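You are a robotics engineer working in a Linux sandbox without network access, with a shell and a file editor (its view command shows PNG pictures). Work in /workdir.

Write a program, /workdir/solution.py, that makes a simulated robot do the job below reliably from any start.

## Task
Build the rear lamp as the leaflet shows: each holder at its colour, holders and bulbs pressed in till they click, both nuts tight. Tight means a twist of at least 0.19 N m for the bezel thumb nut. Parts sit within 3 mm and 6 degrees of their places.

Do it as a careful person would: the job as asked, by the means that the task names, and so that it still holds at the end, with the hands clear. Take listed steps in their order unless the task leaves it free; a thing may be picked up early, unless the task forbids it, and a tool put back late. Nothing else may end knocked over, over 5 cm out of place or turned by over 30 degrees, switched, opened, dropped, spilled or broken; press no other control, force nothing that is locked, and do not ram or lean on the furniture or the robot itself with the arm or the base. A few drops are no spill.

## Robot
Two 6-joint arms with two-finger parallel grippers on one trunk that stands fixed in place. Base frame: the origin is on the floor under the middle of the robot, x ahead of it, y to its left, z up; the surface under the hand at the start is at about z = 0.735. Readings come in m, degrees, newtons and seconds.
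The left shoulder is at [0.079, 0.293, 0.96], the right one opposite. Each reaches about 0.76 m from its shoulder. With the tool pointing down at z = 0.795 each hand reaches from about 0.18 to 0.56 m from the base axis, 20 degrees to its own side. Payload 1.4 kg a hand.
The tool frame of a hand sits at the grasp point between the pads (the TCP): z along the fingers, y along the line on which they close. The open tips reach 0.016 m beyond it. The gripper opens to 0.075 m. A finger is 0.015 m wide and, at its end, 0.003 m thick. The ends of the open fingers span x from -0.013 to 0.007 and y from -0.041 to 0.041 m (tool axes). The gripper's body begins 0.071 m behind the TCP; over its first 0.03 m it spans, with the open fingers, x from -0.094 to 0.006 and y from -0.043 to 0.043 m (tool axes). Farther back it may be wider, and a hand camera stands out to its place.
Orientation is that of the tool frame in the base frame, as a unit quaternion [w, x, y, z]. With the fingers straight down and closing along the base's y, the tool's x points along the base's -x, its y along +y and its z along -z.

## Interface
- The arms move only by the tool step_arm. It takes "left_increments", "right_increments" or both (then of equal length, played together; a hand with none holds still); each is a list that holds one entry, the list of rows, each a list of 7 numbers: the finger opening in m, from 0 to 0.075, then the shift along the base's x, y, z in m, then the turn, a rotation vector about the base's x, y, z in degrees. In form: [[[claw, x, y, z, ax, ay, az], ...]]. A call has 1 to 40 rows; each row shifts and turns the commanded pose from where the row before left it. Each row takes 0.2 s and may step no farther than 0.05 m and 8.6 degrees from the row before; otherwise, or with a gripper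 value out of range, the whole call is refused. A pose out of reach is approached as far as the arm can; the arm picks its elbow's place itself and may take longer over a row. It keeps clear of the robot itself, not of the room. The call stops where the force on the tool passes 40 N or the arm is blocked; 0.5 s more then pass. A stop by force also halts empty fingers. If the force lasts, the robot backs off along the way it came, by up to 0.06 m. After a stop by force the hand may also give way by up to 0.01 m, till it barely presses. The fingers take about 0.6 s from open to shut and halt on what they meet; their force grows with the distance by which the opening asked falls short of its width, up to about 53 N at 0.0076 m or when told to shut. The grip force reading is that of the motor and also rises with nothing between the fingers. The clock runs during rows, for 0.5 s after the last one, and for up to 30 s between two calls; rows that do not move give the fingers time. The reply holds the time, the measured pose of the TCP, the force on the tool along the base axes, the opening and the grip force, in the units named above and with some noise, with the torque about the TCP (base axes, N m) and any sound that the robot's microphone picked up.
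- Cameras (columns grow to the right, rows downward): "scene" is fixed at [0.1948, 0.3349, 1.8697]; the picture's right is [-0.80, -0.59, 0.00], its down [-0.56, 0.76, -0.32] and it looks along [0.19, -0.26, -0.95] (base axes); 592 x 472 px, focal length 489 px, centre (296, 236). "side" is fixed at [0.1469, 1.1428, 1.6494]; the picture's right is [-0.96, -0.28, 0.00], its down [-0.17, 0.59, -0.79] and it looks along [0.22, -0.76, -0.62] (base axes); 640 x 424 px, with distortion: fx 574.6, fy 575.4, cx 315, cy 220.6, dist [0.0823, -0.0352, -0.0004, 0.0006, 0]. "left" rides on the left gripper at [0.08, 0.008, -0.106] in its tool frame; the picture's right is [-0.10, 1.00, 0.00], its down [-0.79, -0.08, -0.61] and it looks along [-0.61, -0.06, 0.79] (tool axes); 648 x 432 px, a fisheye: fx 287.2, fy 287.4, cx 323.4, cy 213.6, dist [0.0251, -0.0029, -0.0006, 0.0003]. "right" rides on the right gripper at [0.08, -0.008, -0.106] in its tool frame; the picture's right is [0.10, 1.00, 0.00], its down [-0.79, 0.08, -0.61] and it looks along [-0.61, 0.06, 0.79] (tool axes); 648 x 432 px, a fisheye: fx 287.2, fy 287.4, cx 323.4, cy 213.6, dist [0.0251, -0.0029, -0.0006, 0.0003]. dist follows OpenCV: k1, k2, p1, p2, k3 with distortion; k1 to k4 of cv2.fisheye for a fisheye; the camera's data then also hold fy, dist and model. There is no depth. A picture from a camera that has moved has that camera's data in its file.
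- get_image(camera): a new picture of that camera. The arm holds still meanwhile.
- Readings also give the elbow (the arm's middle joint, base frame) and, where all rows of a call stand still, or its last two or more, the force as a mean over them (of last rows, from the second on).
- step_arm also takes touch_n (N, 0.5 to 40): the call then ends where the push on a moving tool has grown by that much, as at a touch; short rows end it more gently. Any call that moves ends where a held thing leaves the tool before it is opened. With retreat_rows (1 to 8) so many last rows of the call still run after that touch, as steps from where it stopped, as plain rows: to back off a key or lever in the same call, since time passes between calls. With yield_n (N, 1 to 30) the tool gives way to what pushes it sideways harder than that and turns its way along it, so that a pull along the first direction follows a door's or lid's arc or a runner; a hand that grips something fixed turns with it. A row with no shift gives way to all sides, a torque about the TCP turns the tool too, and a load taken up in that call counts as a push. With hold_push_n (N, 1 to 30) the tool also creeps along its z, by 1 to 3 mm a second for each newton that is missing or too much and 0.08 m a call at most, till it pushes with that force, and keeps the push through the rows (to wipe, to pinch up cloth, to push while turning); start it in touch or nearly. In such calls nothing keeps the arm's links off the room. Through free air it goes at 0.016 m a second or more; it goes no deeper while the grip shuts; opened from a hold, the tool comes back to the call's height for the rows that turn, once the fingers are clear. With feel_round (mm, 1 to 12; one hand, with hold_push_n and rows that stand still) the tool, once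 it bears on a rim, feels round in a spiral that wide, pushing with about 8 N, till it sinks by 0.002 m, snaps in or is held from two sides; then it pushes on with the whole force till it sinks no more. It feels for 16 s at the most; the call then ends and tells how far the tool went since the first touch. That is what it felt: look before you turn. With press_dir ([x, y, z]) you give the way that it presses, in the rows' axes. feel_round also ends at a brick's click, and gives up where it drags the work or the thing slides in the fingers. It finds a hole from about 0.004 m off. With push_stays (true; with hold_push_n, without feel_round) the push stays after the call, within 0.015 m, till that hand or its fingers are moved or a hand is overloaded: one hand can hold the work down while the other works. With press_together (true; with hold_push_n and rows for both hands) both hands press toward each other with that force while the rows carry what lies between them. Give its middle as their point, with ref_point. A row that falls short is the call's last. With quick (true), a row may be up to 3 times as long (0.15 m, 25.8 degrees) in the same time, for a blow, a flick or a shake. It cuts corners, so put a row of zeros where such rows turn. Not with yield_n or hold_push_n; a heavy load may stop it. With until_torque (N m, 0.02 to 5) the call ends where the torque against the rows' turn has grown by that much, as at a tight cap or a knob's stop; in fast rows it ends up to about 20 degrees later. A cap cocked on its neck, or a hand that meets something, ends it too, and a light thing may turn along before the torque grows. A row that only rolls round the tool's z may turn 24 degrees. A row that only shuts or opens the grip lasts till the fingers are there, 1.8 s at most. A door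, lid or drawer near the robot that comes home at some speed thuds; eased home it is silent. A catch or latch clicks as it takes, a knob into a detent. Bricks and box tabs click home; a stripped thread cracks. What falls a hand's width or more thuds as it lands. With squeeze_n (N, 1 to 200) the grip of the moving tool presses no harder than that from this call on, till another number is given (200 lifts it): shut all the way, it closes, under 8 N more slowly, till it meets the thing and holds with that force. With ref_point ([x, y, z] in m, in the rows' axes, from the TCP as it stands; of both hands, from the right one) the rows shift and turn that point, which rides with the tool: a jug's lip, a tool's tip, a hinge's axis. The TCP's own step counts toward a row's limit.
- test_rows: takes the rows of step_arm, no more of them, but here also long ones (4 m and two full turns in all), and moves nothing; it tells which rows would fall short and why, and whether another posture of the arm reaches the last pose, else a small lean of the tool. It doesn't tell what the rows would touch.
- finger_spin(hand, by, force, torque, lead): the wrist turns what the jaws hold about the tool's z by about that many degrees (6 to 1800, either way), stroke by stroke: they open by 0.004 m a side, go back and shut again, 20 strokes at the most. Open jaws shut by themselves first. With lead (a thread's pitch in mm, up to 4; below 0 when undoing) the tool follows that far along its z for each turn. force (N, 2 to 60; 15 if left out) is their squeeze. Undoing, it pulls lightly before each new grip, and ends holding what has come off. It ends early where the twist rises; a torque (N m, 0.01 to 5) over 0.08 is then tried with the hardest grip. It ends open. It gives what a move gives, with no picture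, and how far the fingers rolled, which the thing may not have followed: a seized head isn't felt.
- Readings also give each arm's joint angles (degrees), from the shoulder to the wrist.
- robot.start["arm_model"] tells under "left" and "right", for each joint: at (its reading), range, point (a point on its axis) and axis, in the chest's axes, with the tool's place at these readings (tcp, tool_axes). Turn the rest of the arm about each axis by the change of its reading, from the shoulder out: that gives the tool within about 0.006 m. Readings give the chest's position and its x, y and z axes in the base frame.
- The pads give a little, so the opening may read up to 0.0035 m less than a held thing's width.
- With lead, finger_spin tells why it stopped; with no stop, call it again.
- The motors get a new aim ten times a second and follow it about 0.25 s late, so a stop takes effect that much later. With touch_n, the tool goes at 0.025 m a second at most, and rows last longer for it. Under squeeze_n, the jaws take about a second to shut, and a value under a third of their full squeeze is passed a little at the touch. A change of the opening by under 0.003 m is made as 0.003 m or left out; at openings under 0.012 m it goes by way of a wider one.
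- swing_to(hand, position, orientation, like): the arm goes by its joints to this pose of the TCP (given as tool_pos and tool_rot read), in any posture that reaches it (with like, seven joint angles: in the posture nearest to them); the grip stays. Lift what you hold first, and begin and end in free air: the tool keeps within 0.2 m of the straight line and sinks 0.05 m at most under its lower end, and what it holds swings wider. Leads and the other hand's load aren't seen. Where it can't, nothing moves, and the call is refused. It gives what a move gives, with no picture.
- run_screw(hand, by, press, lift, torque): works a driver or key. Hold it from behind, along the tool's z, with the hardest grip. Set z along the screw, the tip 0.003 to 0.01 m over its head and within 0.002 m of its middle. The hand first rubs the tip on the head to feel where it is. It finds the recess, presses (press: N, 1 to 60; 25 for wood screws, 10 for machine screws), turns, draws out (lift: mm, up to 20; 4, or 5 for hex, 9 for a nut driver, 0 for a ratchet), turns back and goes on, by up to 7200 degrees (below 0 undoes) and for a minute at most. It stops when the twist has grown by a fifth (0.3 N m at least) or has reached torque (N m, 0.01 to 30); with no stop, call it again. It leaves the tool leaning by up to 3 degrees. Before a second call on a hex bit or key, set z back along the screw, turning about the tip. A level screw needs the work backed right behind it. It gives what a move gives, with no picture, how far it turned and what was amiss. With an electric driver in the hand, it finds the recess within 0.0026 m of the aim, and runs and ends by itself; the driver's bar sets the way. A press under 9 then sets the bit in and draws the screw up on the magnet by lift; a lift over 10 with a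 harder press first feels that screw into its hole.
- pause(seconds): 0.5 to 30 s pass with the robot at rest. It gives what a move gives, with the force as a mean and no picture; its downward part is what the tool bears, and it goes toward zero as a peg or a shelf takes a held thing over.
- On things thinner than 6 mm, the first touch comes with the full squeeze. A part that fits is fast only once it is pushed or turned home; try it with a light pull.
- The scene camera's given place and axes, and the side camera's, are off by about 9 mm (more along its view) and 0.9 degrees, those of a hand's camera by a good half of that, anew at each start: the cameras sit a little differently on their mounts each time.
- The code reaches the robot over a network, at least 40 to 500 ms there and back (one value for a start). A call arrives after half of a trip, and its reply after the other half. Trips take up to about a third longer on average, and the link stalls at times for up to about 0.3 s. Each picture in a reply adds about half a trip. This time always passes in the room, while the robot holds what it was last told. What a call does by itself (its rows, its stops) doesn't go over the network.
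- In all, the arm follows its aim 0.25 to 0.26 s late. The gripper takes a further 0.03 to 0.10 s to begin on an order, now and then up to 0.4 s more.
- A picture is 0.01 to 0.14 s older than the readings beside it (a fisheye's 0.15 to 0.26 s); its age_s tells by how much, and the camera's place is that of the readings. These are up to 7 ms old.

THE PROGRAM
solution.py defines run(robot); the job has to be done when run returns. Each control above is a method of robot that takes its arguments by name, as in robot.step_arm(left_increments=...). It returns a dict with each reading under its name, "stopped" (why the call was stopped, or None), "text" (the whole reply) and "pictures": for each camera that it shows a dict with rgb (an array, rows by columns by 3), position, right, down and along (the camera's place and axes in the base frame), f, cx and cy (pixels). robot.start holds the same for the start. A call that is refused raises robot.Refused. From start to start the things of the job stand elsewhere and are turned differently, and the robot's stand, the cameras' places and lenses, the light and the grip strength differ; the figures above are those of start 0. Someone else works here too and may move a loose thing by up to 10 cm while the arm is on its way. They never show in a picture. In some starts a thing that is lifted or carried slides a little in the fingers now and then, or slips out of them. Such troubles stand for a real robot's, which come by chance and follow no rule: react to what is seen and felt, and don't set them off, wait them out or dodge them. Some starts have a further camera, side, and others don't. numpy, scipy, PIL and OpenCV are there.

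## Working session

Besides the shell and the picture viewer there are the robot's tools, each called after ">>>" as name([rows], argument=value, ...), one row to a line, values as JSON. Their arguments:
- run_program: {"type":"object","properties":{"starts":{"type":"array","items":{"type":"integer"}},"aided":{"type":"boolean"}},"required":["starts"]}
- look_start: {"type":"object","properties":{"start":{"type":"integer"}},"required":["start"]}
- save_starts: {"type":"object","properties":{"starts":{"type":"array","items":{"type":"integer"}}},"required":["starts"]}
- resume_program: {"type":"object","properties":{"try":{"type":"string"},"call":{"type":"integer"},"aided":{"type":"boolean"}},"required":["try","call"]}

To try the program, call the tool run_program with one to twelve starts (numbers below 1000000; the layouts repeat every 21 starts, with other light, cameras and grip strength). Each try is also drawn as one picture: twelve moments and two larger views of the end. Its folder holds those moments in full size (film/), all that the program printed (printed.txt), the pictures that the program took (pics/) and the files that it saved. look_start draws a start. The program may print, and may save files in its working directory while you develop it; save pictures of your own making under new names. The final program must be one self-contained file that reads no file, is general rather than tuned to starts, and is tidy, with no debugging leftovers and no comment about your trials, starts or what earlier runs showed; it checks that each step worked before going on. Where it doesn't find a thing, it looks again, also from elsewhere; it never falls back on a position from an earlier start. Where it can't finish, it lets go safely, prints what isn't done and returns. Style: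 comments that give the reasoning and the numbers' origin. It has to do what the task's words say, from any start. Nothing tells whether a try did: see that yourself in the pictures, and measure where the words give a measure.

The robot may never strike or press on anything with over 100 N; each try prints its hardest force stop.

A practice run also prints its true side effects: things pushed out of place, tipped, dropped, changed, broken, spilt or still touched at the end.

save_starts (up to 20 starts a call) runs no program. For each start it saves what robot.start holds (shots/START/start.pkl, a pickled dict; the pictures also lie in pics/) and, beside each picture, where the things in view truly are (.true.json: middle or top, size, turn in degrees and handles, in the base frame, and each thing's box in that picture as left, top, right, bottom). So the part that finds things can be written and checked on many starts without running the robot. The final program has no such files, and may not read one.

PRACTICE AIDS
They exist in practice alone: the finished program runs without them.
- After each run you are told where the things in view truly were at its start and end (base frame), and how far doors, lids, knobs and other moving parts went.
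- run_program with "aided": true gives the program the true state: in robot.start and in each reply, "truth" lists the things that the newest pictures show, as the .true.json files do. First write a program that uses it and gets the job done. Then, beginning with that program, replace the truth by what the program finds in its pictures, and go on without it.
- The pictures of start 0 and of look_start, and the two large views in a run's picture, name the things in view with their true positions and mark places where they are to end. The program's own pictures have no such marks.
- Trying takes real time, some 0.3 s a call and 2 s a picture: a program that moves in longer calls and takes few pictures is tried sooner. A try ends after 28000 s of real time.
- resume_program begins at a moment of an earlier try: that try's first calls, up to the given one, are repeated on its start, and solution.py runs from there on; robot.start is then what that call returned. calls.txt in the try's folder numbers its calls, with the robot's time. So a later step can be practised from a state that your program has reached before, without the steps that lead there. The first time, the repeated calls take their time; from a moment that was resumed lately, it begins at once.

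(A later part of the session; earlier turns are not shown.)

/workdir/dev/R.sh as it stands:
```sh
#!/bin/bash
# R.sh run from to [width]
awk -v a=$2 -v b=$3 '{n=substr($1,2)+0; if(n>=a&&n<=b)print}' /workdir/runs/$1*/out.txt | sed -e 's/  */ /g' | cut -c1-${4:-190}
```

```bash
cd /workdir; dev/R.sh 035_start224 0 374 200 | grep -v "push\|hover\|lowered"; ls runs/035_start224; cat runs/035_start224/printed.txt | tail -5
```

```text
[9] left mount 0.95 [ 0.11 -8.86 3.98 0.75 -0.1 0.12]
[37] right mount 0.96 [-3.32 3.84 5.57 -0.26 0.04 0.33]
[58] furniture 20 [-0.55 0.55] [(array([451., 63.]), -90), (array([595., 46.]), -88), (array([491., 427.]), -90), (array([ 485., -302.]), -90), (array([665., 114.]), -86)] [0.53 0.77 0.27 0.06 0.08 0.
[141] furniture 61 [-0.62 0.74] [(array([451., 63.]), -90), (array([595., 46.]), -88), (array([492., 428.]), -90), (array([ 485., -302.]), -90), (array([669., 114.]), -86)] [0.47 0.83 0.31 0.05 0.06 0
[141] found grey cup [458.72 547.31 757.04] tilt 0.03 merit 0.94
[141] found amber lens [536.36 464.82 762.47] tilt 0.38 merit 0.94
[141] found grey cup [447.72 465.29 756.94] tilt 0.43 merit 0.92
[141] found grey cup [411.36 390.77 757.04] tilt 0.17 merit 0.91
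[141] found grey cup [413.48 305.7 757. ] tilt 0.13 merit 0.91
[141] found red lens [598.83 299.73 759.14] tilt 11.74 merit 0.89
[141] found red lens [581.85 581.79 758.83] tilt 11.19 merit 0.88
[141] found clear lens [695.96 398.35 753.66] tilt 0.09 merit 0.88
[141] found red holder [ 433.09 -340.27 759.9 ] tilt 0.24 merit 1.01
[141] found orange holder [ 433.15 -187.72 760.01] tilt 0.18 merit 0.97
[141] found blue holder [ 412.44 -484.18 746.42] tilt 89.93 merit 0.94
[141] found white holder [ 407.54 -280.81 755.26] tilt 90.05 merit 0.88
[141] found brass nut [ 553.63 -357.02 752.33] tilt 0.11 merit 0.89
[141] found brass nut [ 580.89 -274.36 746.82] tilt 90.04 merit 0.86
[141] found clear bulb [ 499.66 -132.21 745.71] tilt 80.96 merit 0.87
[141] found clear bulb [ 485.47 -340.1 766.5 ] tilt 0.05 merit 0.78
[141] found amber bulb [ 527.68 -288.16 754.39] tilt 81.10 merit 0.74
[141] found clear bulb [ 552.98 -469.57 747.9 ] tilt 98.24 merit 0.73
[141] checkpoint surveyed
[152] plate 5 0.94 [451.53 62.71 735. ] -90.19 [0.52 0.75 0.25 0.04 0.12 0.1 ]
[152] home [0.3 0. 0.73] [58.21 58.17 58.26 68.21 68.17 68.26 78.21 78.17 78.26 48.21 48.17 48.26 88.21 88.17 88.26]
[156] sight q [-5.97 40.32 86.65 53.09 1.2 55.87] 0.90 256 drift [ 0.07 0.26 0.02 -0.02 0.09 0.01] moved in tool [ 0.96 -0.74 0.41 -0.02 -0.12 0.08]
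[158] sight q [-6.08 42.3 88.43 49.99 1.04 56.43] 0.89 260 drift [-0.08 0.03 0.07 -0.04 0.01 -0.01] moved in tool [-0.52 -0.17 -0.09 -0.04 -0.03 -0.05]
[164] sight q [29.15 54.34 60.95 64.88 0.56 20.44] 0.81 365 drift [ 0.01 -0.34 -0.18 0.01 0.06 -0. ] moved in tool [-1.22 1.38 -0.61 0.08 -0.13 -0.12]
[166] sight q [29.2 55.91 63.38 60.94 0.53 20.38] 0.80 319 drift [ 0.02 -0.06 -0.44 0.05 -0.04 -0. ] moved in tool [ 0.02 0.28 -0.44 -0.09 0.03 -0.03]
[174] shut 17.20 of 18.00 58.50 [-0.4 -1.8 -0.54 0.04 -0.28 -0.11]
[176] shut 17.20 of 18.00 59.40 [-0.49 0.29 -1.06 -0.07 0.1 0.1 ]
[177] carry [array([ -5.45, 0.83, -16.38]), array([ -2.97, -0.06, -17.97])] [0.0172, 0.0172]
[178] carry [array([-3.18, 1.07, -7.39]), array([-1.1 , -0.39, -7.95])] [0.0172, 0.0172]
[179] carry [array([-2.79, 0.86, -4.09]), array([-0.8 , -0.6 , -4.09])] [0.0172, 0.0172]
[180] carry [array([-2.34, 0.39, -0.47]), array([-0.88, -0.01, 0.2 ])] [0.0172, 0.0172]
[198] plate 6 0.93 [297.43 0.01 735. ] -89.76 [0.38 0.64 0.37 0.03 0.08 0.06]
[198] checkpoint 0 ('holder', 'orange') t=376.2 real=646 cpu=101 rss=361
[206] found orange holder [ 433.76 -188.19 759.9 ] tilt 0.16 merit 0.95 [ 0.62 -0.47 -0.11]
[206] grip orange holder right cost 0.12 tilt 4.88 width 22.80 opening 33.80
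[209] sight q [20.36 36.28 93.91 47.87 4.75 63.19] 0.84 81 drift [-0.08 -0.68 0.19 0.09 -0.01 -0.12] moved in tool [-0.99 0.18 0.24 0.45 0.23 -0.13]
[211] sight q [20.86 38.09 96.03 43.89 4.74 62.79] 0.85 81 drift [-0.15 -0.74 -0.03 0.14 -0.12 -0.09] moved in tool [ 0.07 0.02 -0.21 0.48 -0.24 -0.04]
[220] shut 21.80 of 22.80 59.00 [-1.05 -0.01 -1.85 -0.13 0.09 0.03]
[221] >> step_arm heard: thud, thud
[222] SLID? 0.77 0.73 [ 0.48 0.04 0.22 -0.31 -0.23 0.03]
[222] in hand 0.77 [ 0.85 0.08 -0.54 -0.36 -0.5 0.03] TRUE d [-0.4 1.3 -0.6] tilt 0 mine 0.3
[222] purpose home
[225] in hand 0.64 [ 0.75 0.11 -0.49 -0.09 -0.73 0.01] TRUE d [-1.4 1.4 0. ] tilt 0 mine 0.4
[225] sight q [60.38 58.11 58.35 59.37 1.59 14.11] 0.93 236 drift [-0.02 -0.13 0.08 0.08 -0.1 -0. ] moved in tool [-0.39 0.58 0.11 -0. 0.02 0.01]
[227] in hand 0.63 [ 0.57 0.11 -0.31 -0.33 -0.93 0.02] TRUE d [-0.8 1.8 0.4] tilt 1 mine 0.5
[227] sight q [60.42 60.19 56.58 59.78 1.65 14.05] 0.90 205 drift [ 0.12 -0.1 0.01 0.04 -0.08 0. ] moved in tool [-0.01 0.66 0.15 -0.09 -0.1 -0.03]
[235] >> step_arm heard: snap
[240] checkpoint 1 ('holder', 'red') t=446.8 real=732 cpu=104 rss=361
[248] found red holder [ 433.23 -340.26 759.91] tilt 0.19 merit 1.00 [0.13 0.01 0. ]
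[248] grip red holder right cost 0.00 tilt 0.19 width 22.80 opening 33.80
[251] sight q [ 0.76 29.74 105.11 45.12 -0.26 97.81] 0.92 82 drift [-0.49 -0.92 0.14 0.14 -0.06 -0.09] moved in tool [-0.54 -0.38 -0.1 -0.2 0.68 -0.12]
[253] sight q [ 1.2 32.31 107.21 40.72 -0.84 97.41] 0.80 82 drift [-0.45 -0.54 0.07 0.17 -0.12 -0.05] moved in tool [ 0.41 0.09 -0.53 0.39 0.04 0.05]
[258] shut 21.80 of 22.80 58.60 [-0.93 0.09 -0.64 -0.25 0.06 -0.23]
[260] SLID? 0.70 0.63 [-0.99 0.13 0.23 -0.28 -0.47 -0. ]
[260] in hand 0.70 [ 0.12 0.06 -0.9 -0.06 -0.07 -0. ] TRUE d [-1.6 1.9 -1.1] tilt 1 mine 1.3
[260] purpose home
[263] SLID? 0.66 0.65 [-1.24 -0.05 1.32 -0.08 -0.58 -0. ]
[263] in hand 0.66 [-0.44 0.05 -0.84 -0.29 -0.88 -0. ] TRUE d [-1.8 1.6 -0.2] tilt 1 mine 0.9
[263] sight q [57.86 47.19 79.19 54.07 0.81 31.76] 0.97 324 drift [-0.3 0.14 0.22 -0.04 -0.12 0. ] moved in tool [ 0.3 -0.78 0.26 -0.09 -0.07 0.06]
[265] SLID? 0.73 0.69 [-0.42 0.04 0.51 -0. -0.17 0. ]
[265] in hand 0.73 [-0.41 0.06 -0.89 -0.27 -0.94 -0. ] TRUE d [-0.5 1.5 0. ] tilt 1 mine 0.7
[265] sight q [57.99 49.46 77.98 54.15 0.56 31.37] 0.98 298 drift [ 0.15 -0.05 0.33 -0.02 -0.07 -0.01] moved in tool [-0.14 0.51 0.17 0.07 -0.06 -0.13]
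[272] >> step_arm heard: snap
[276] MOVED red bulb holder [0.296, 0.036, 0.76] tilt 0 yaw -9.00
[277] checkpoint 2 ('holder', 'blue') t=508.5 real=812 cpu=107 rss=361
[285] found blue holder [ 412.17 -484.6 746.36] tilt 90.05 merit 0.93 [-0.27 -0.42 -0.06]
[285] grip blue holder right cost 7.93 tilt 0.05 width 22.80 opening 33.80
[285] grip blue holder right cost 7.93 tilt 0.05 width 22.80 opening 33.80
[288] sight q [-33.72 42.24 88.94 49.39 -0.19 -61.34] 0.94 82 drift [-0.22 0.3 -0.33 0.05 -0.01 0.13] moved in tool [-0.31 0.54 -0.42 0.06 0.08 0.04]
[290] sight q [-33.86 44.58 90.11 45.74 -0.21 -61.35] 0.93 82 drift [-0.1 -0. -0.43 0.05 -0.01 0.08] moved in tool [ 0.39 -0.03 -0.09 0.01 -0.42 -0.22]
[297] shut 21.50 of 22.80 58.80 [-0.98 0.74 -1.8 0.11 0.51 0.2 ]
[299] SLID? 0.71 0.83 [ 0.89 0.03 0.5 -0. -0.54 0.03]
[299] in hand 0.71 [ 0.47 0.01 -0.06 -0.01 2.17 -0.06] TRUE d [-0.5 1.8 -0.7] tilt 90 mine 92.1
[299] purpose lay
[301] in hand 0.76 [ 0.74 -0.1 -0.4 -0. 2.25 0.01] TRUE d [-0. 1.6 -0. ] tilt 88 mine 90.3
[314] found blue holder [ 338.95 -436.85 746.21] tilt 90.09 merit 0.82 [ 0.88 -2.53 -0.46]
[314] grip blue holder right cost 5.01 tilt 35.09 width 22.80 opening 33.80
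[317] sight q [-52.8 32.48 124.78 30.69 34.07 -78.73] 0.96 79 drift [ 0.26 0.07 -0.54 0.01 -0.02 0.08] moved in tool [-0.02 -0.28 -0.61 -1.35 -0.47 1.82]
[319] sight q [-52.83 34.73 126.85 24. 33.95 -81.03] 0.95 79 drift [-0.13 0.16 -0.67 -0. 0.01 0.02] moved in tool [ 0.39 0.56 -0.06 -0.17 -0. 0.34]
[327] shut 21.80 of 22.80 58.60 [ 0.41 -0.48 -0.49 -0.14 -0.15 -0.02]
[329] SLID? 0.94 0.94 [ 0.02 -0.01 -0.63 0.02 -3.25 -0.03]
[329] in hand 0.94 [ 0.62 -0.04 -1.04 0.08 -1.69 -0.11] TRUE d [ 0. 2. -2.7] tilt 90 mine 87.7
[329] purpose stand
[331] SLID? 0.97 0.96 [-0.3 0. -0.05 -0.07 -2.97 0.09]
[331] in hand 0.97 [ 0.78 -0.04 -1.4 -0.04 -1.89 0.06] TRUE d [-0. -0.3 -1.4] tilt 3 mine 1.0
[344] found blue holder [ 342.49 -436.63 750.12] tilt 0.03 merit 1.00 [ 0.02 -1.55 -1.31]
[344] grip blue holder right cost 0.00 tilt 0.03 width 22.80 opening 33.80
[347] sight q [-20.02 27.54 111.58 41.35 -0.17 43.37] 0.89 84 drift [-0.01 0.31 -0.48 0.05 -0. -0. ] moved in tool [ 0.12 -0.19 -0.42 0.64 0.35 0.02]
[349] sight q [-19.69 29.55 114.57 36.2 -1.1 43.13] 0.83 87 drift [-0.07 0.13 -0.44 0.02 0.02 -0. ] moved in tool [-0.41 0.11 -0.13 0.36 -0.3 0.01]
[355] shut 21.50 of 22.80 59.30 [-1.88 -0.3 -1.56 -0.1 0.45 -0.14]
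[357] in hand 0.50 [ 0.56 -0.05 -0.47 0.22 -0.28 0. ] TRUE d [ 0. 1.4 -0.7] tilt 1 mine 1.1
[357] purpose home
[360] SLID? 0.67 0.63 [-1.08 0.09 2.7 0.14 0.23 0. ]
[360] in hand 0.67 [ 0.5 -0.03 -0.52 0.32 -0.94 0. ] TRUE d [-0.4 -0.3 0.1] tilt 0 mine 0.7
[360] sight q [ 41.18 28.36 112.84 38.68 1.44 -101.8 ] 0.91 322 drift [ 0.07 -0.26 -0.35 -0.01 -0.01 -0.03] moved in tool [ 0.83 0.35 -0.36 -0.13 0.02 -0.25]
[362] SLID? 0.68 0.59 [-1.71 0.03 3.3 0.1 0.5 0. ]
[362] in hand 0.68 [ 0.26 0. -0.37 0.23 -1.07 0. ] TRUE d [-1.4 1.2 -0.1] tilt 1 mine 0.7
[362] sight q [ 41.1 29.77 113.47 37.24 2.17 -101.44] 0.90 298 drift [-0.23 0.17 -0.24 -0.02 0.06 0.03] moved in tool [-1.27 0.66 -0.07 -0.08 -0.06 0.25]
[369] >> step_arm heard: snap
[373] MOVED blue bulb holder [0.297, -0.032, 0.76] tilt 1 yaw 14.00
[374] checkpoint 3 ('holder', 'white') t=669.0 real=1004 cpu=116 rss=361
calls.txt
ck
dbg
film
film.png
joints.txt
out.txt
pics
printed.txt
solution.py
stock
Stopped, because no white holder is to be found. Not done: white holder, grey cup, grey cup, grey cup, grey cup, amber bulb, clear bulb, clear bulb, clear bulb, amber lens, red lens, red lens, clear lens, grey bezel, brass nut, brass nut, last check
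```

```bash
cd /workdir; sed -n 195,225p runs/035_start224/calls.txt | cut -c1-220; dev/R.sh 035_start224 206 222 200; sed -n 1,30p dev/a6.py; cat src/p4_parts.py | sed -n 1,150p
```

```text
195 373.5 s step_arm
196 373.9 s get_image
197 376.2 s step_arm
198 376.4 s get_image
199 382.5 s step_arm
200 382.7 s get_image
201 386.7 s step_arm
202 386.9 s get_image
203 388.9 s step_arm
204 389.0 s get_image
205 393.1 s step_arm
206 393.3 s get_image
207 397.4 s step_arm
208 398.6 s step_arm
209 398.8 s get_image
210 400.4 s step_arm
211 400.5 s get_image
212 402.3 s step_arm
213 403.4 s step_arm
214 404.4 s step_arm
215 405.5 s step_arm
216 406.5 s step_arm
217 407.8 s step_arm
218 409.2 s step_arm
219 410.7 s step_arm
220 411.9 s step_arm
221 414.5 s step_arm
222 414.6 s get_image
223 418.9 s step_arm
224 420.7 s step_arm
225 420.9 s get_image
[206] found orange holder [ 433.76 -188.19 759.9 ] tilt 0.16 merit 0.95 [ 0.62 -0.47 -0.11]
[206] grip orange holder right cost 0.12 tilt 4.88 width 22.80 opening 33.80
[208] lowered 42 [ 2.62 -0.24 0.83 0.03 -0.31 -0. ] lag [-3.46 0.98 -2.53 -0.45 0.1 -0.19]
[209] sight q [20.36 36.28 93.91 47.87 4.75 63.19] 0.84 81 drift [-0.08 -0.68 0.19 0.09 -0.01 -0.12] moved in tool [-0.99 0.18 0.24 0.45 0.23 -0.13]
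[210] lowered 22 [0.52 1.33 0.61 0.36 0.14 0.04] lag [-4.09 -0.42 -3.14 -0.84 -0.02 -0.22]
[211] sight q [20.86 38.09 96.03 43.89 4.74 62.79] 0.85 81 drift [-0.15 -0.74 -0.03 0.14 -0.12 -0.09] moved in tool [ 0.07 0.02 -0.21 0.48 -0.24 -0.04]
[216] hover 0 [0.38 0.2 0.17]
[218] lowered 0 [-1.54 0.27 -1.65 0.11 0.15 0.04] lag [-2.78 0.25 -1.93 -0.39 0.15 -0.19]
[220] shut 21.80 of 22.80 59.00 [-1.05 -0.01 -1.85 -0.13 0.09 0.03]
[221] >> step_arm heard: thud, thud
[222] SLID? 0.77 0.73 [ 0.48 0.04 0.22 -0.31 -0.23 0.03]
[222] in hand 0.77 [ 0.85 0.08 -0.54 -0.36 -0.5 0.03] TRUE d [-0.4 1.3 -0.6] tilt 0 mine 0.3
[222] purpose home
import S,dbg,sys,cv2,json,copy,re,glob
from S import *
def picfile(run,n):
    calls=[int(l.split()[0]) for l in open(f'/workdir/runs/{run}/calls.txt') if 'get_image' in l]
    F=sorted((f for f in glob.glob(f'/workdir/runs/{run}/pics/*.png') if '/000_' not in f),key=lambda f:int(f.split('/')[-1].split('_')[0]))
    return F[calls.index(n)][:-4]
def pic(run,n,hand=None):
    f=picfile(run,n);d=json.load(open(f+'.json'));d['rgb']=np.ascontiguousarray(cv2.imread(f+'.png')[...,::-1]);return d
import os
def cases(run):
    L=open(f'/workdir/runs/{run}/out.txt').read().split('\n');ck=None;out=[]
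    for a,b in zip(L,L[1:]):
        m=re.match(r'\[(\d+)\] checkpoint (\d+)',a)
        if m: ck=(int(m[1]),int(m[2]))
        if 'TROUBLE' in a: ck=None
        if ck and 'in hand' in a and 'sight q' in b and a.split()[0]==b.split()[0]:
            t=re.search(r'TRUE d \[(.*?)\]',a)
            out.append((ck,int(a.split()[0][1:-1])))
    return out
for run in sys.argv[2:] if __name__=='__main__' else ():
  for (ck,si),n in cases('034_start'+run):
    step=STEPS[si]
    if step.sort[0] not in sys.argv[1]: continue
    R='034_start'+run;hand=picfile(R,n).split('_')[-1];res=[]
    for new in (0,1):
        job=dbg.loads(f'/workdir/runs/{R}/ck/{ck}.pkl',vars(S));rig=job.rig
        k=KINDS[step.sort[0]];v=View(pic(R,n,hand),rig.arms[hand],rig.mount[hand],k.width-1*MM)
        rig.drift[hand]=np.zeros(6);rig.joints=lambda h:v.q
        part=Part(step.sort,Pose(v.tool.out([0,0,TIP-k.bite])-EZ*k.grips[0]))
        load=Load(part,Grip(hand,part.pose.inv()@v.tool,k.width,0),v.tool.inv()@part.pose,0);load.follow(v);s=load.follow(v)
# ----------------------------------------------------------------------------------------------
# The lamp's parts and the furniture of the job. All sizes were measured from hand-camera
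# pictures; each frame has its origin on the underside, in the middle.
# ----------------------------------------------------------------------------------------------

SOCKETS = {"orange": -102, "red": -34, "blue": 34, "white": 102}      # along the housing
STUDS = (-162, 162)
DECK, POST_TOP, STUD_TOP = 20, 49, 77
BOARD_TOP = 9
RAILS = ((-52, 20), (0, 23))                                          # across the rack, and top
RACK_HOLES = (-114, -38, 38, 114)

HOUSING = Shape(
    [Box((-180, 180), (-48, 48), (0, DECK - 0.5))]
    + [Rod(r, (DECK - 1, top), x) for x in STUDS for r, top in ((9, POST_TOP), (3, STUD_TOP))],
    [Bevel(a, b, DECK, 1) for a, b in sides(corners((-180, 180), (-48, 48)))]
    + [Circle(r, DECK, x) for x in SOCKETS.values() for r in (16.9, 9.5)]
    + [line for x in SOCKETS.values() for line in outline(corners((x - 26, x + 26), (-45, -33)), DECK)]
    + [Wall((r, low), (r, top), x) for x in STUDS for r, low, top in ((9, DECK, POST_TOP), (2.9, POST_TOP, STUD_TOP))]
    + [Circle(9, DECK, x) for x in STUDS],
    holes=[Rod(9, (8, 30), x) for x in SOCKETS.values()], grey=True)

BOARD = Shape([Box((-149, 149), (-87.5, 87.5), (0, BOARD_TOP))],
              outline(corners((-149, 149), (-87.5, 87.5)), BOARD_TOP, 6))

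RACK = Shape(
    [Box((-149.5, 149.5), (-79.5, 79.5), (0, BOARD_TOP))]
    + [Box((-140, 140), (y - 13.75, y + 13.75), (0, top)) for y, top in RAILS]
    + [Rod(2, (0, 17), x, 46) for x in (-38, 38)],
    outline(corners((-149.5, 149.5), (-79.5, 79.5)), BOARD_TOP, 6)
    + [line for y, top in RAILS for line in outline(corners((-140, 140), (y - 13.75, y + 13.75)), top, 8)]
    + [Circle(8.9, top, x, y) for x in RACK_HOLES for y, top in RAILS],
    holes=[Rod(8.9, (BOARD_TOP, 40), x, y) for x in RACK_HOLES for y, _ in RAILS])

BEZEL = Shape(
    [Box((-132, 132), (-33, 33), (0, 5)), Box((-176, 176), (-14, 14), (0, 5))],
    outline(corners((-132, 132), (-33, 33)), 5, 5)
    + [Line([side * a, b, 5], [side * c, d, 5]) for side in (-1, 1)
       for a, b, c, d in ((134, -14, 176, -14), (176, -14, 176, 14), (176, 14, 134, 14))]
    + [Circle(26.4, 5, x) for x in SOCKETS.values()] + [Circle(3.75, 5, x) for x in STUDS],
    holes=[Rod(26.4, (-9, 14), x) for x in SOCKETS.values()] + [Rod(3.75, (-9, 14), x) for x in STUDS], grey=True)

BEZEL_LIES = 24                                                       # on its rest, over the table
REST = Shape([Box((-111, 111), (-32, 32), (0, 6))] + [Box((x - 6, x + 6), (-32, 32), (0, BEZEL_LIES)) for x in (-68, 68)],
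             outline(corners((-111, 111), (-32, 32)), 6))

LEANING = turn(0, -29 * DEG)                                          # the leaflet, an A3 sheet on an easel
LEAFLET = Shape([Box((-215, 215), (-2, 6), (0, 300), LEANING), Box((-215, 215), (0, 185), (0, 3))],
                [Line([x, 0, 0], LEANING @ [x, 0, 297]) for x in (-215, 215)], grey=True)

HOLDER = Shape(
    [Turned([(0, 0), (7.85, 0), (7.85, 10.2), (11.35, 10.2), (11.35, 30), (8.6, 30), (8.6, 15), (0, 15)])],
    [Circle(7.55, 0.3), Wall((7.85, 0), (7.85, 10.2)), Circle(11.35, 10.2), Wall((11.35, 10.2), (11.35, 30)),
     Circle(11.35, 30), Circle(8.6, 30)])

GLOBE = [(12.15 * np.cos(a), 34.8 + 12.15 * np.sin(a)) for a in np.linspace(-22, 90, 9) * DEG]
BULB = Shape(
    [Turned([(0, 1.7), (7.45, 1.7), (7.45, 18), *GLOBE])],
    [Circle(7.45, 1.7), Wall((7.45, 1.7), (7.45, 18)), Circle(7.45, 18), Wall((7.4, 20), GLOBE[0]), Ball(12.15, 34.8, GLOBE[0][1])])

CUP = Shape(
    [Turned([(12, 0), (25.2, 0), (25.2, 26), (22.9, 26), (19, 13), (12, 6)])],
    [Circle(25.2, 0.3), Wall((25.2, 0), (25.2, 26)), Circle(25.2, 25.7), Circle(22.9, 26), Circle(12, 6)])

LENS = Shape(
    [Turned([(25.6, 0), (28.9, 0), (28.9, 8.6), (25.7, 8.6), (25, 37.3), (0, 37.3), (0, 35), (23, 35), (23, 6), (25.6, 6)]),
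     Rod(24, (0, 36))],                 # the hollow counts as solid for everything but what the lens rests on
    [Circle(28.9, 0), Circle(28.9, 8.6), Wall((28.9, 0), (28.9, 8.6)), Wall((25.7, 8.6), (25.05, 36.2)), Circle(24.45, 37.2)])

NUT = Shape(
    [Turned([(2.8, 0), (7, 0), (7, 6), (12, 6), (12, 17), (2.8, 17)])],
    [Circle(7, 0), Wall((7, 0), (7, 6)), Circle(12, 6), Wall((12, 6), (12, 17)), Circle(12, 17), Circle(2.8, 17)])


def directions(step):
    """Frames whose z axes cover the sphere, about `step` apart."""
    tilts = np.linspace(0, np.pi, int(round(np.pi / step)) + 1)
    pairs = np.concatenate([grid([t], np.linspace(0, 2 * np.pi, max(1, int(2 * np.pi * np.sin(t) / step)), endpoint=False))
                            for t in tilts])
    return turn(2, pairs[:, 1]) @ turn(1, pairs[:, 0])


class Kind:
    """A kind of round part. It is held by its axis at the first height in `grips` (the others
    serve only to move it to a better place), with the fingertips `bite` beyond that point.
    Going into the lamp it could first touch with its origin at height `entry`, and ends at `seat`;
    till it is pressed or screwed, it `stands` that much higher. `lies` is its axis's tilt on its side."""

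    def __init__(self, name, shape, grips, bite, squeeze, entry, seat, stands, lies):
        self.name, self.shape, self.squeeze, self.lies, self.grips = name, shape, squeeze, lies * DEG, np.array(grips) * MM
        self.bite, self.entry, self.seat, self.stands = bite * MM, entry * MM, seat * MM, stands * MM
        section = shape.solids[0].section
        self.width, self.length = self.width_at(self.grips[0]), np.ptp(section[:, 1])
        self.middle = EZ * (section[:, 1].min() + self.length / 2)
        rings = [ring for a, b in sides(list(section)) for ring in np.linspace(a, b, int(np.linalg.norm(b - a) / (7 * MM)) + 2)[:-1]]
        self.skin = np.concatenate([turn(2, np.arange(12) * np.pi / 6)[..., 0] * r + EZ * z for r, z in rings if r > 0])
        cells = grid(*[span(0.03, self.width / 7)] * 3) + self.middle
        heights = self.middle[2] + np.linspace(-0.42, 0.42, 20) * self.length
        width = np.interp(cells[:, 2], heights, [self.width_at(z) for z in heights], 0, 0)
        self.core = self.thinned(cells[np.hypot(cells[:, 0], cells[:, 1]) < 0.425 * width], 32)
        self.outlines = np.array([self.outline(tilt) for tilt in np.linspace(0, np.pi, 37)])

    def width_at(self, height):
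        return 2 * float(0.05 - self.shape.distance(np.array([0.05, 0, height])))

    @staticmethod
    def thinned(rows, n):
        return rows[np.linspace(0, len(rows) - 1, n).astype(int)]

    def outline(self, tilt):
        """The edges that show from this angle off the axis, at a usual distance."""
        eye = self.middle + 0.2 * turn(1, tilt)[:, 2]
        points, tangents, _ = self.shape.seen_from(eye)
        return self.thinned(np.c_[points, tangents][~Body(self.shape, Pose()).hides(points, eye)], 56)


# A holder needs the full squeeze for its press; glass and thin walls get about half of it.
KINDS = {kind.name: kind for kind in (
    Kind("holder", HOLDER, grips=(21, 27, 14), bite=6.5, squeeze=200, entry=DECK, seat=10, stands=3, lies=90),
    Kind("cup", CUP, grips=(17, 9), bite=7.5, squeeze=25, entry=40, seat=DECK, stands=0, lies=90),
    Kind("bulb", BULB, grips=(34.8, 11), bite=7.5, squeeze=30, entry=38.3, seat=24.5, stands=3, lies=81),
    Kind("lens", LENS, grips=(26, 4.3), bite=7.5, squeeze=25, entry=46, seat=40, stands=0, lies=97),
    Kind("nut", NUT, grips=(11.5,), bite=4.5, squeeze=30, entry=STUD_TOP, seat=54, stands=4.5, lies=90))}
CLICKING = ("holder", "bulb")

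STOCK = {("lens", "amber"): 1, ("lens", "red"): 2, ("lens", "clear"): 1, ("cup", "grey"): 4,
         **{("holder", colour): 1 for colour in SOCKETS}, ("nut", "brass"): 2, ("bulb", "amber"): 1, ("bulb", "clear"): 3}


class Part(Body):
    def __init__(self, sort, pose):
        self.sort, self.kind = sort, KINDS[sort[0]]
        super().__init__(self.kind.shape, pose)
        self.skin = self.kind.skin

    def crowds(self, other):
        """Whether the two are too near each other to be both there. Only in the lamp do parts stack."""
        stacked = other.place and other.kind.seat < self.kind.seat
        return not stacked and np.linalg.norm((self.middle - other.middle)[:2]) < 0.4 * (self.kind.width + other.kind.width)

    def stands_in(self, seat, squarely):
        """Whether it is in this seat, with at most a press or some turns still to be given."""
        x, y, z = seat.into(self.pose.p) / MM
        height, tilt = {"holder": (11, 10), "bulb": (5, 10), "nut": (9, 10)}.get(self.kind.name, (2.5, 4))
        return np.hypot(x, y) < 2.5 and z < height and angle_between(self.pose.axis, EZ) < (4 if squarely else tilt) * DEG

    def __str__(self):
        return " ".join(self.sort[::-1])
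```

```bash
cd /workdir/dev; cat > b1.py <<'E'
import sys,cv2,numpy as np,glob
def picfile(run,n):
    calls=[int(l.split()[0]) for l in open(f'/workdir/runs/{run}/calls.txt') if 'get_image' in l]
    F=sorted((f for f in glob.glob(f'/workdir/runs/{run}/pics/*.png') if '/000_' not in f),key=lambda f:int(f.split('/')[-1].split('_')[0]))
    return F[calls.index(n)]
if __name__=='__main__':
    run,cols,sc=sys.argv[1],int(sys.argv[2]),float(sys.argv[3])
    ims=[]
    for n in sys.argv[4:]:
        im=cv2.imread(picfile(run,int(n)));im=cv2.resize(im,None,fx=sc,fy=sc,interpolation=cv2.INTER_AREA);cv2.putText(im,n,(5,18),0,0.6,(0,0,255),2);ims.append(im)
    while len(ims)%cols: ims.append(0*ims[0])
    cv2.imwrite('/workdir/tmp/m.png',np.vstack([np.hstack(ims[i:i+cols]) for i in range(0,len(ims),cols)]))
E
python3 b1.py 035_start224 3 0.9 200 204 206 209 211 222
```

```text
(no output)
```

View /workdir/tmp/m.png

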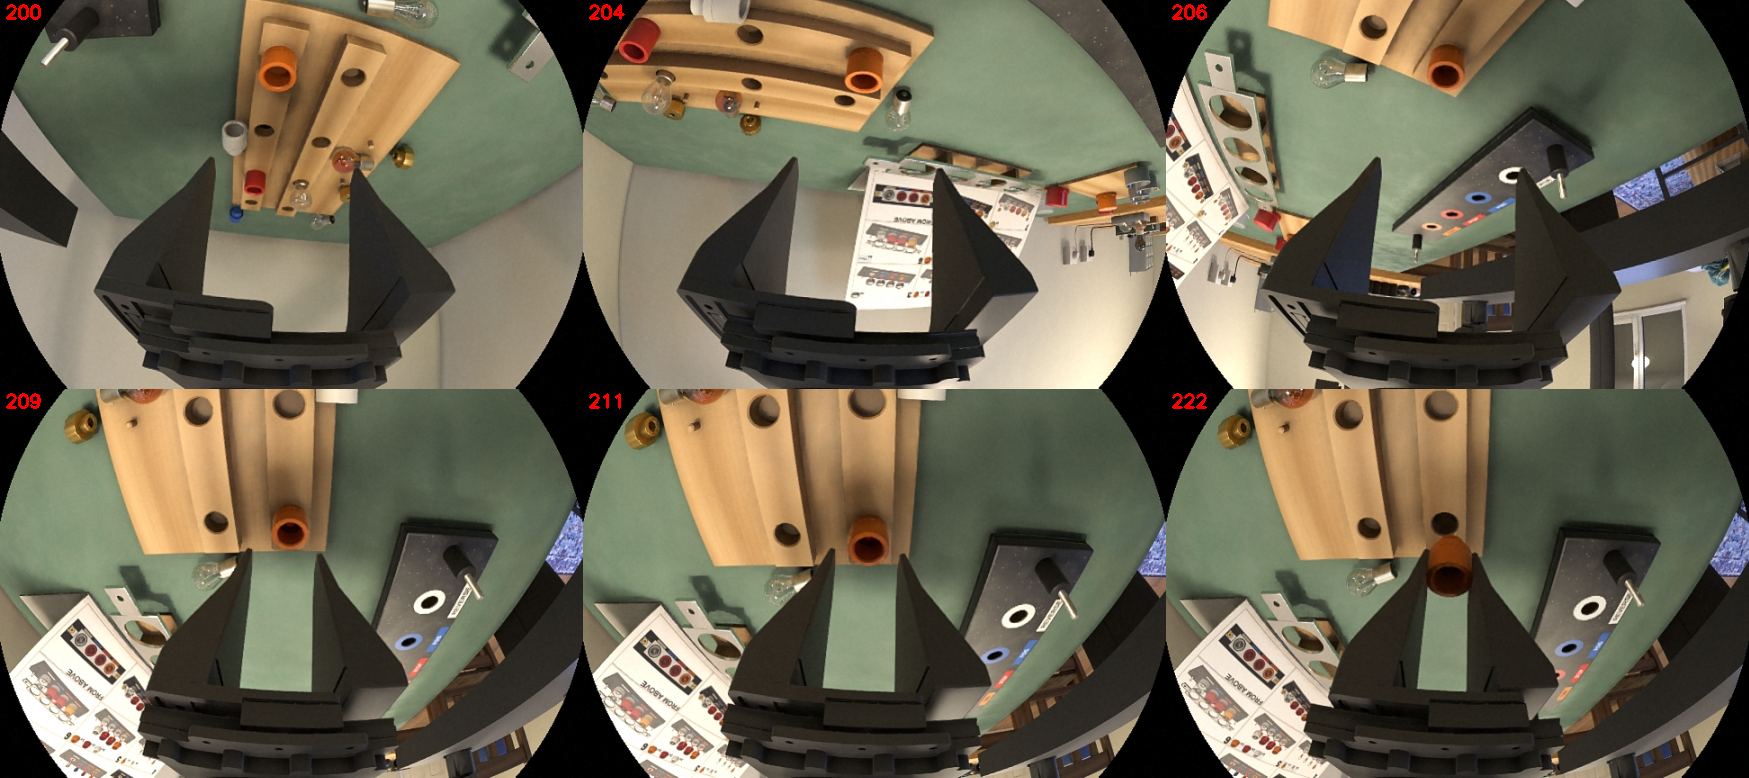

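```bash
cd /workdir; cat dev/a1.py; grep -n "def stock" -A22 dev/dbg.py; for s in 225 226 227; do ls runs/035_start$s/stock/*.pkl | xargs -n1 basename | sort -n | tr '\n' ' '; echo; grep "amber bulb" runs/035_start$s/out.txt | cut -c1-150; done; cat dev/x4.py
```

```text
import S,dbg,sys,cv2
from S import *
# a1.py stockfile [x y] : rerun the finder, list all candidates, draw views near a point
a=dbg.loads(sys.argv[1],vars(S));views,wanted,bodies=a[:3]
find_parts.log=[]
F=find_parts(*a)
print({k:v for k,v in wanted.items() if v>0},len(views))
for b in bodies:
    if not isinstance(b,Part): print([k for k,v in vars(S).items() if v is b.shape],(b.pose.p*1000).round(1),round(b.pose.yaw/DEG,1),round(agreement(views[::max(1,len(views)//15)],b,bodies)[0],2))
def show(p):
    near=views_of(views,p.middle,p.kind.width/2);o=[b for b in bodies if b.distance(p.middle)<0.06]
    print(p,(p.middle*1000).round(1),'tilt %.0f merit %.2f agree %.2f paint %.2f unrest %.1f n %d'%(np.arccos(p.pose.axis[2])/DEG,p.merit,agreement(near,p,o)[0],paint_share(near,p,o),unrest(p.kind,p.pose,o)/MM,len(near)))
for p in F: show(p)
if len(sys.argv)>2:
    c=np.array([float(sys.argv[2]),float(sys.argv[3]),float(sys.argv[4]) if len(sys.argv)>4 else .76]);print('near')
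    C=sorted([p for p in find_parts.log if np.linalg.norm((p.middle-c)[:2])<0.03],key=lambda p:-p.merit)
    for p in C[:8]: show(p)
    ims=[]
    for v in views_of(views,c,0.02,6):
        half=110;im=(255*(v.rgb/255)**0.7).astype(np.uint8);o=np.round(v.project(c)-half).astype(int);im=cv2.warpAffine(im,np.float32([[1,0,-o[0]],[0,1,-o[1]]]),(2*half,2*half));k=2
        im=cv2.resize(im,None,fx=k,fy=k,interpolation=cv2.INTER_CUBIC)
        for b,col in [(b,(255,0,255)) for b in bodies]+[(b,(0,255,0)) for b in F]+[(b,(0,255,255)) for b in C[:1] if b not in F]:
            l,t,n=b.visible_edges(v,bodies+F)
            for u in (v.project(b.pose.out(l))-o+0.5)*k-0.5: cv2.circle(im,(int(u[0]*8),int(u[1]*8)),7,col,-1,cv2.LINE_AA,3)
        ims.append(im)
    while len(ims)%3: ims.append(ims[0]*0)
    cv2.imwrite('/workdir/tmp/m.png',np.vstack([np.hstack(ims[i:i+3]) for i in range(0,len(ims),3)])[...,::-1])
54:def stock(views,bodies,wanted,xs,ys,hints,G):
55-    if '/runs/' not in os.getcwd(): return
56-    os.makedirs('stock',exist_ok=True);C=[v.cache for v in views]
57-    for v in views: v.cache={}
58-    open(f'stock/{N[0]}.pkl','wb').write(dumps((views,wanted,bodies,xs,ys,hints),G))
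59-    for v,c in zip(views,C): v.cache=c
60-TRUTH=[None]
61-_heard=heard
62-def heard(r,control):
63-    _heard(r,control)
64-    if r.get('truth'): TRUTH[0]=r['truth']
65-def truth(body,tool):
66-    T=TRUTH[0]
67-    if not T: return ''
68-    T=T['things'] if isinstance(T,dict) else T
69-    m=body.pose.out(body.kind.middle) if hasattr(body,'kind') else body.middle
70-    t=min(T,key=lambda t:np.linalg.norm(np.array(t['centre'])-m));d=np.array(t['centre'])-m
71-    if np.linalg.norm(d)>0.035: return ''
72-    return f"TRUE d {np.round(d*1000,1)} tilt {t.get('tilt')} mine {np.degrees(np.arccos(min(1,body.pose.axis[2]))):.1f}"
73-def nuts():
74-    T=TRUTH[0]
75-    if not T: return ''
76-    T=T['things'] if isinstance(T,dict) else T
--
105:def stock(views,bodies,wanted,xs,ys,hints,G):
106-    """pictures go to disk one by one, as PNG"""
107-    if '/runs/' not in os.getcwd(): return
108-    os.makedirs('stock',exist_ok=True);C=[(v.cache,v.rgb) for v in views]
109-    for i,v in enumerate(views):
110-        f=os.path.abspath(f'stock/{N[0]}_{i}.png');cv2.imwrite(f,v.rgb[...,::-1]);v.cache={};v.rgb=f
111-    open(f'stock/{N[0]}.pkl','wb').write(dumps((views,wanted,bodies,xs,ys,hints),G))
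112-    for v,c in zip(views,C): v.cache,v.rgb=c
113-_loads=loads
114-def loads(path,G):
115-    r=_loads(path,G)
116-    if isinstance(r,tuple):
117-        for v in r[0]:
118-            if isinstance(v.rgb,str): v.rgb=np.ascontiguousarray(cv2.imread(v.rgb)[...,::-1])
119-    return r
153.pkl 221.pkl 251.pkl 292.pkl 320.pkl 358.pkl 406.pkl 464.pkl 502.pkl 539.pkl 577.pkl 632.pkl 660.pkl 700.pkl 919.pkl 928.pkl 967.pkl 1196.pkl 1205.pkl 1244.pkl 1483.pkl 1492.pkl 
[153]   found amber bulb [ 512.08 -305.53  754.41] tilt 80.98 merit 0.56
[632]   found amber bulb [ 514.39 -304.15  754.6 ] tilt 80.98 merit 0.54 [2.3  1.38 0.19]
[632] grip amber bulb right cost 12.89 tilt 9.02 width 45.25 opening 56.25
[632] grip amber bulb right cost 12.89 tilt 9.02 width 45.25 opening 56.25
[928] TROUBLE no amber bulb is to be found
[1205] TROUBLE no amber bulb is to be found
[1492] TROUBLE no amber bulb is to be found
145.pkl 212.pkl 245.pkl 291.pkl 318.pkl 360.pkl 368.pkl 395.pkl 435.pkl 465.pkl 504.pkl 557.pkl 596.pkl 644.pkl 681.pkl 960.pkl 999.pkl 1241.pkl 1280.pkl 1518.pkl 1527.pkl 1535.pkl 1632.pkl 1685.pkl 1715.pkl 1839.pkl 1870.pkl 1951.pkl 1959.pkl 1996.pkl 2239.pkl 2248.pkl 2315.pkl 2324.pkl 2401.pkl 2444.pkl 2482.pkl 2518.pkl 2601.pkl 2610.pkl 2778.pkl 2806.pkl 2934.pkl 2962.pkl 
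[960] TROUBLE no amber bulb is to be found
[1241] TROUBLE no amber bulb is to be found
[1518]   found amber bulb [ 550.67 -346.64  754.4 ] tilt 81.07 merit 0.49
[1535]   found amber bulb [ 550.81 -346.99  754.53] tilt 81.10 merit 0.43
[1535] grip amber bulb right cost 9.41 tilt 21.10 width 24.00 opening 28.00
[1535] grip amber bulb right cost 9.41 tilt 21.10 width 24.00 opening 28.00
163.pkl 228.pkl 268.pkl 310.pkl 341.pkl 377.pkl 428.pkl 469.pkl 506.pkl 551.pkl 852.pkl 895.pkl 1155.pkl 1198.pkl 1456.pkl 
[852] TROUBLE no amber bulb is to be found
[1155] TROUBLE no amber bulb is to be found
[1456] TROUBLE no amber bulb is to be found
from prep import *
for s in range(106+int(sys.argv[1]),127,2):
    d=load(s);V=d['V'];B=d['B'];off=np.r_[(B[0].pose.p-d['T'][0]['centre'])[:2],0];find_parts.log=[]
    V=[v for v in V if v.q[2]>35*DEG and not (v.arm.hand=='right' and V.index(v)>41 and agreement([v],B[2])[0]<0.4)];ends=find_table_ends(V)
    import S;S.ALL=[];c0=S.candidates
    def c(*a):
        r=c0(*a);S.ALL+=[p for m,p in r];return r
    S.candidates=c;F=find_parts(V,STOCK,B,DEPTHS,ends+[0.02,-0.02]);S.candidates=c0
    o=[]
    for so in STOCK:
        tr=[p.merit for p in F if p.sort==so];fa=[(q.merit,q) for q in S.ALL if q.sort==so and not any(q.crowds(f) for f in F)]
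        fa=max(fa,key=lambda x:x[0]) if fa else (0,None)
        o.append(f"{so[1][:2]}{so[0][0]} {min(tr+[9]):.2f}/{fa[0]:.2f}"+('H' if fa[1] and B[0].distance(fa[1].middle)<0.025 else ''))
    miss=[t['name'] for t in d['T'][1:] if 'bezel' not in t['name'] and min(np.linalg.norm(p.middle-off-t['centre']) for p in F)>0.012]
    print(s,len(F),' '.join(o),miss,flush=True)
    pickle.dump(dict(B=[(b.pose.p,b.pose.R) for b in B],F=[(p.sort,p.pose.p,p.pose.R) for p in F],ends=ends,err={v.arm.hand:v.arm.error for v in V}),open(f'/workdir/tmp/layout/{s%21}.pkl','wb'))
```

```bash
cd /workdir; cat src/p2_view.py | sed -n 1,140p; grep -n "def agreement" -B2 -A32 src/p3_shape.py
```

```text
# ----------------------------------------------------------------------------------------------
# Hand-camera pictures
# ----------------------------------------------------------------------------------------------

# Corners of a finger in the tool frame, y counted from its pad, measured from hand-camera
# pictures at several openings: tip inside, tip outside, knee, shoulder, heel of the tip, and a
# point far up the sloping back edge.
FINGER = np.array([[6.02, 0, 15.3], [6.66, 2.63, 15.5], [6.67, 7.49, -11.8], [6.65, 24.77, -53.2],
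                   [-6.74, -0.26, 13.7], [-54.55, 2.43, -41.2]]) * MM
FINGER_EDGES = ((0, 1, 2), (1, 2, 8), (2, 3, 12), (0, 4, 3), (4, 5, 16))     # from, to, samples
# The camera's place on the tool as the robot reckons it (from its own readings).
RECKONED_MOUNT = {"left": Pose([0.07946, 0.00917, -0.10595], expm([-0.4970, -0.5474, 1.6011])),
                  "right": Pose([0.07939, -0.00734, -0.10680], expm([-0.5340, -0.4838, 1.4151]))}

GAMMA = 2.2
LIGHT = np.float32((np.arange(256) / 255) ** GAMMA)       # pixel values in units of light, in which blur does not shift an edge


def sample(image, uv, how=cv2.INTER_LINEAR):
    """Image values at an array of pixel positions."""
    shape, n = uv.shape[:-1], uv[..., 0].size
    rows = -(-max(n, 1) // 1024)                  # cv2.remap takes only so many rows and columns
    where = np.zeros((rows * 1024, 2), np.float32)
    where[:n] = uv.reshape(-1, 2)
    values = cv2.remap(image, where.reshape(rows, 1024, 2), None, how, borderMode=cv2.BORDER_REPLICATE)
    return values.reshape(rows * 1024, -1)[:n].reshape(shape + image.shape[2:])


def brightest(rgb):
    return np.maximum(np.maximum(rgb[..., 0], rgb[..., 1]), rgb[..., 2])


def tint(rgb):
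    """Colour without brightness: the logarithms of red and of blue against green."""
    log = np.log(rgb + 0.02)
    return np.stack([log[..., 0] - log[..., 1], log[..., 2] - log[..., 1]], -1)


def smooth(rgb):
    return cv2.GaussianBlur(rgb.astype(np.float32) / 255, (0, 0), 0.7)


def edge_maps(rgb):
    """For 8 edge directions, how clearly each pixel lies near such an edge (0 to 255)."""
    image = cv2.GaussianBlur(smooth(rgb), (0, 0), 0.8)
    scale = 8 * (0.15 + brightest(image)[..., None])
    gx, gy = cv2.Sobel(image, -1, 1, 0) / scale, cv2.Sobel(image, -1, 0, 1) / scale
    xx, xy, yy = (cv2.GaussianBlur((a * b) @ np.ones(3, np.float32), (0, 0), 0.8) for a, b in ((gx, gx), (gx, gy), (gy, gy)))
    maps = []
    for angle in np.arange(8) * np.pi / 8:
        along = (xx - yy) * np.float32(np.cos(2 * angle)) + 2 * xy * np.float32(np.sin(2 * angle))
        clear = np.maximum(along, 0) ** 2 / ((xx + yy + 1e-9) * (xx + yy + 0.03 ** 2))
        maps.append(np.uint8(255 * cv2.GaussianBlur(clear, (0, 0), 0.7)))
    return np.stack(maps)


class View:
    """One fisheye picture with the poses of its camera and of the tool that carries it."""

    def __init__(self, picture, arm, mount, opening):
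        self.arm, self.mount, self.opening = arm, mount, opening
        self.rgb = picture["rgb"]
        self.focal = np.array([picture["f"], picture.get("fy", picture["f"])])
        self.centre = np.array([picture["cx"], picture["cy"]])
        self.dist = np.array(picture["dist"], float)
        u, _, vt = np.linalg.svd(np.array([picture["right"], picture["down"], picture["along"]], float).T)
        self.q = arm.inverse(Pose(picture["position"], u @ vt) @ RECKONED_MOUNT[arm.hand].inv())
        self.cache = {}
        self.put(self.reckoned())

    def reckoned(self, change=0.0):
        """The tool's pose by the arm's error model."""
        return self.arm.true_pose(self.q, self.arm.error + change)

    def put(self, tool):
        self.tool, self.camera = tool, tool @ self.mount

    def pixel(self, local):
        """Pixels of points given in the camera's own frame (OpenCV's fisheye model)."""
        r = np.hypot(local[..., 0], local[..., 1]) + 1e-12
        angle = np.arctan2(r, local[..., 2])
        bent = angle * (1 + angle ** 2 * np.polyval(self.dist[::-1], angle ** 2))
        return local[..., :2] * (bent / r)[..., None] * self.focal + self.centre

    def project(self, points):
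        return self.pixel(self.camera.into(points))

    def ray(self, uv):
        d = (uv - self.centre) / self.focal
        angle = bent = np.linalg.norm(d, axis=-1) + 1e-12
        for _ in range(5):
            angle = bent / (1 + angle ** 2 * np.polyval(self.dist[::-1], angle ** 2))
        return np.concatenate([d * (np.sin(angle) / bent)[..., None], np.cos(angle)[..., None]], -1) @ self.camera.R.T

    def on_level(self, uv, z):
        d = self.ray(uv)
        return self.camera.p + d * ((z - self.camera.p[2]) / np.minimum(d[..., 2], -1e-3))[..., None]

    def in_picture(self, points, border=6):
        uv = self.project(points)
        size = np.array(self.rgb.shape[1::-1])
        disc = np.linalg.norm(uv - self.centre, axis=-1) < 0.485 * size[0] - border      # the lens's round image
        return disc & np.all((uv > border) & (uv < size - 1 - border), -1)

    def behind_hand(self, points, margin=1.5 * MM):
        """Whether the sight line passes the gripper's front face or a finger's inner face."""
        eye = self.mount.p
        d = self.tool.into(points) - eye
        half = self.opening / 2
        with np.errstate(divide="ignore", invalid="ignore"):
            t = (FINGER[1, 0] - eye[0]) / d[..., 0]
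            y, z = np.abs(eye[1] + t * d[..., 1]) - half, eye[2] + t * d[..., 2]
            thick = np.interp(-z, [-FINGER[1, 2], -FINGER[2, 2], -FINGER[3, 2], 0.062], [*FINGER[1:4, 1], 0.029])
            finger = (y > -margin) & (y < thick + margin) & (z < FINGER[1, 2] + margin)
            body = (z < -0.057 + margin) & (y + half < np.maximum(0.05, half + 0.032))
            hidden = (t > 0) & (t < 1) & (finger | body)
            t = (np.sign(d[..., 1]) * max(half - margin / 2, 0) - eye[1]) / d[..., 1]
            x, z = eye[0] + t * d[..., 0], eye[2] + t * d[..., 2]
            back = np.interp(-z, [-FINGER[4, 2], 0.08], [FINGER[4, 0], -0.088])
            hidden |= (t > 0) & (t < 1) & (x < FINGER[1, 0]) & (x > back - margin) & (z < FINGER[1, 2] + margin)
        return hidden

    def sees(self, points, margin=1.5 * MM):
        return self.in_picture(points) & ~self.behind_hand(points, margin)

    def open_pixels(self):
        """Mask of the pixels that show the room, not the hand or the lens's rim."""
        if "open" not in self.cache:
            rows, cols = self.rgb.shape[:2]
            far = self.camera.p + 0.3 * self.ray(grid(np.arange(0, rows, 2) + 0.5, np.arange(0, cols, 2) + 0.5)[:, ::-1])
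            self.cache["open"] = np.kron(self.sees(far).reshape(rows // 2, -1), np.ones((2, 2))).astype(np.uint8)
        return self.cache["open"]

    def colours(self):
        """Each pixel's tint and (logarithm of) brightness against the table's, which takes out
        the camera's colour cast and exposure."""
        tints, light = self.tints(), np.log(brightest(smooth(self.rgb)) + 0.02)
        table = (np.linalg.norm(tints, axis=-1) < 0.06) & (self.open_pixels() > 0)
        return np.dstack([tints, light - np.median(light[table] if table.sum() > 500 else light)])

270-
271-
272:def agreement(views, body, others=(), counts=lambda view, uv, normal: slice(None)):
273-    """Share of the body's visible edge points (of those that count) that have an edge within a
274-    pixel, and their number."""
275-    found = [(weight * 0.4 ** 2 * (1 + (offset / 0.625) ** 2) ** 2 * (np.abs(offset) < 1))[counts(view, uv, normal)]
276-             for view, _, _, uv, normal, offset, weight, _ in edge_sightings(views, [body], others)(2.5)]
277-    number = sum(map(len, found))
278-    return sum(map(np.sum, found)) / max(number, 1), number
279-
280-
```

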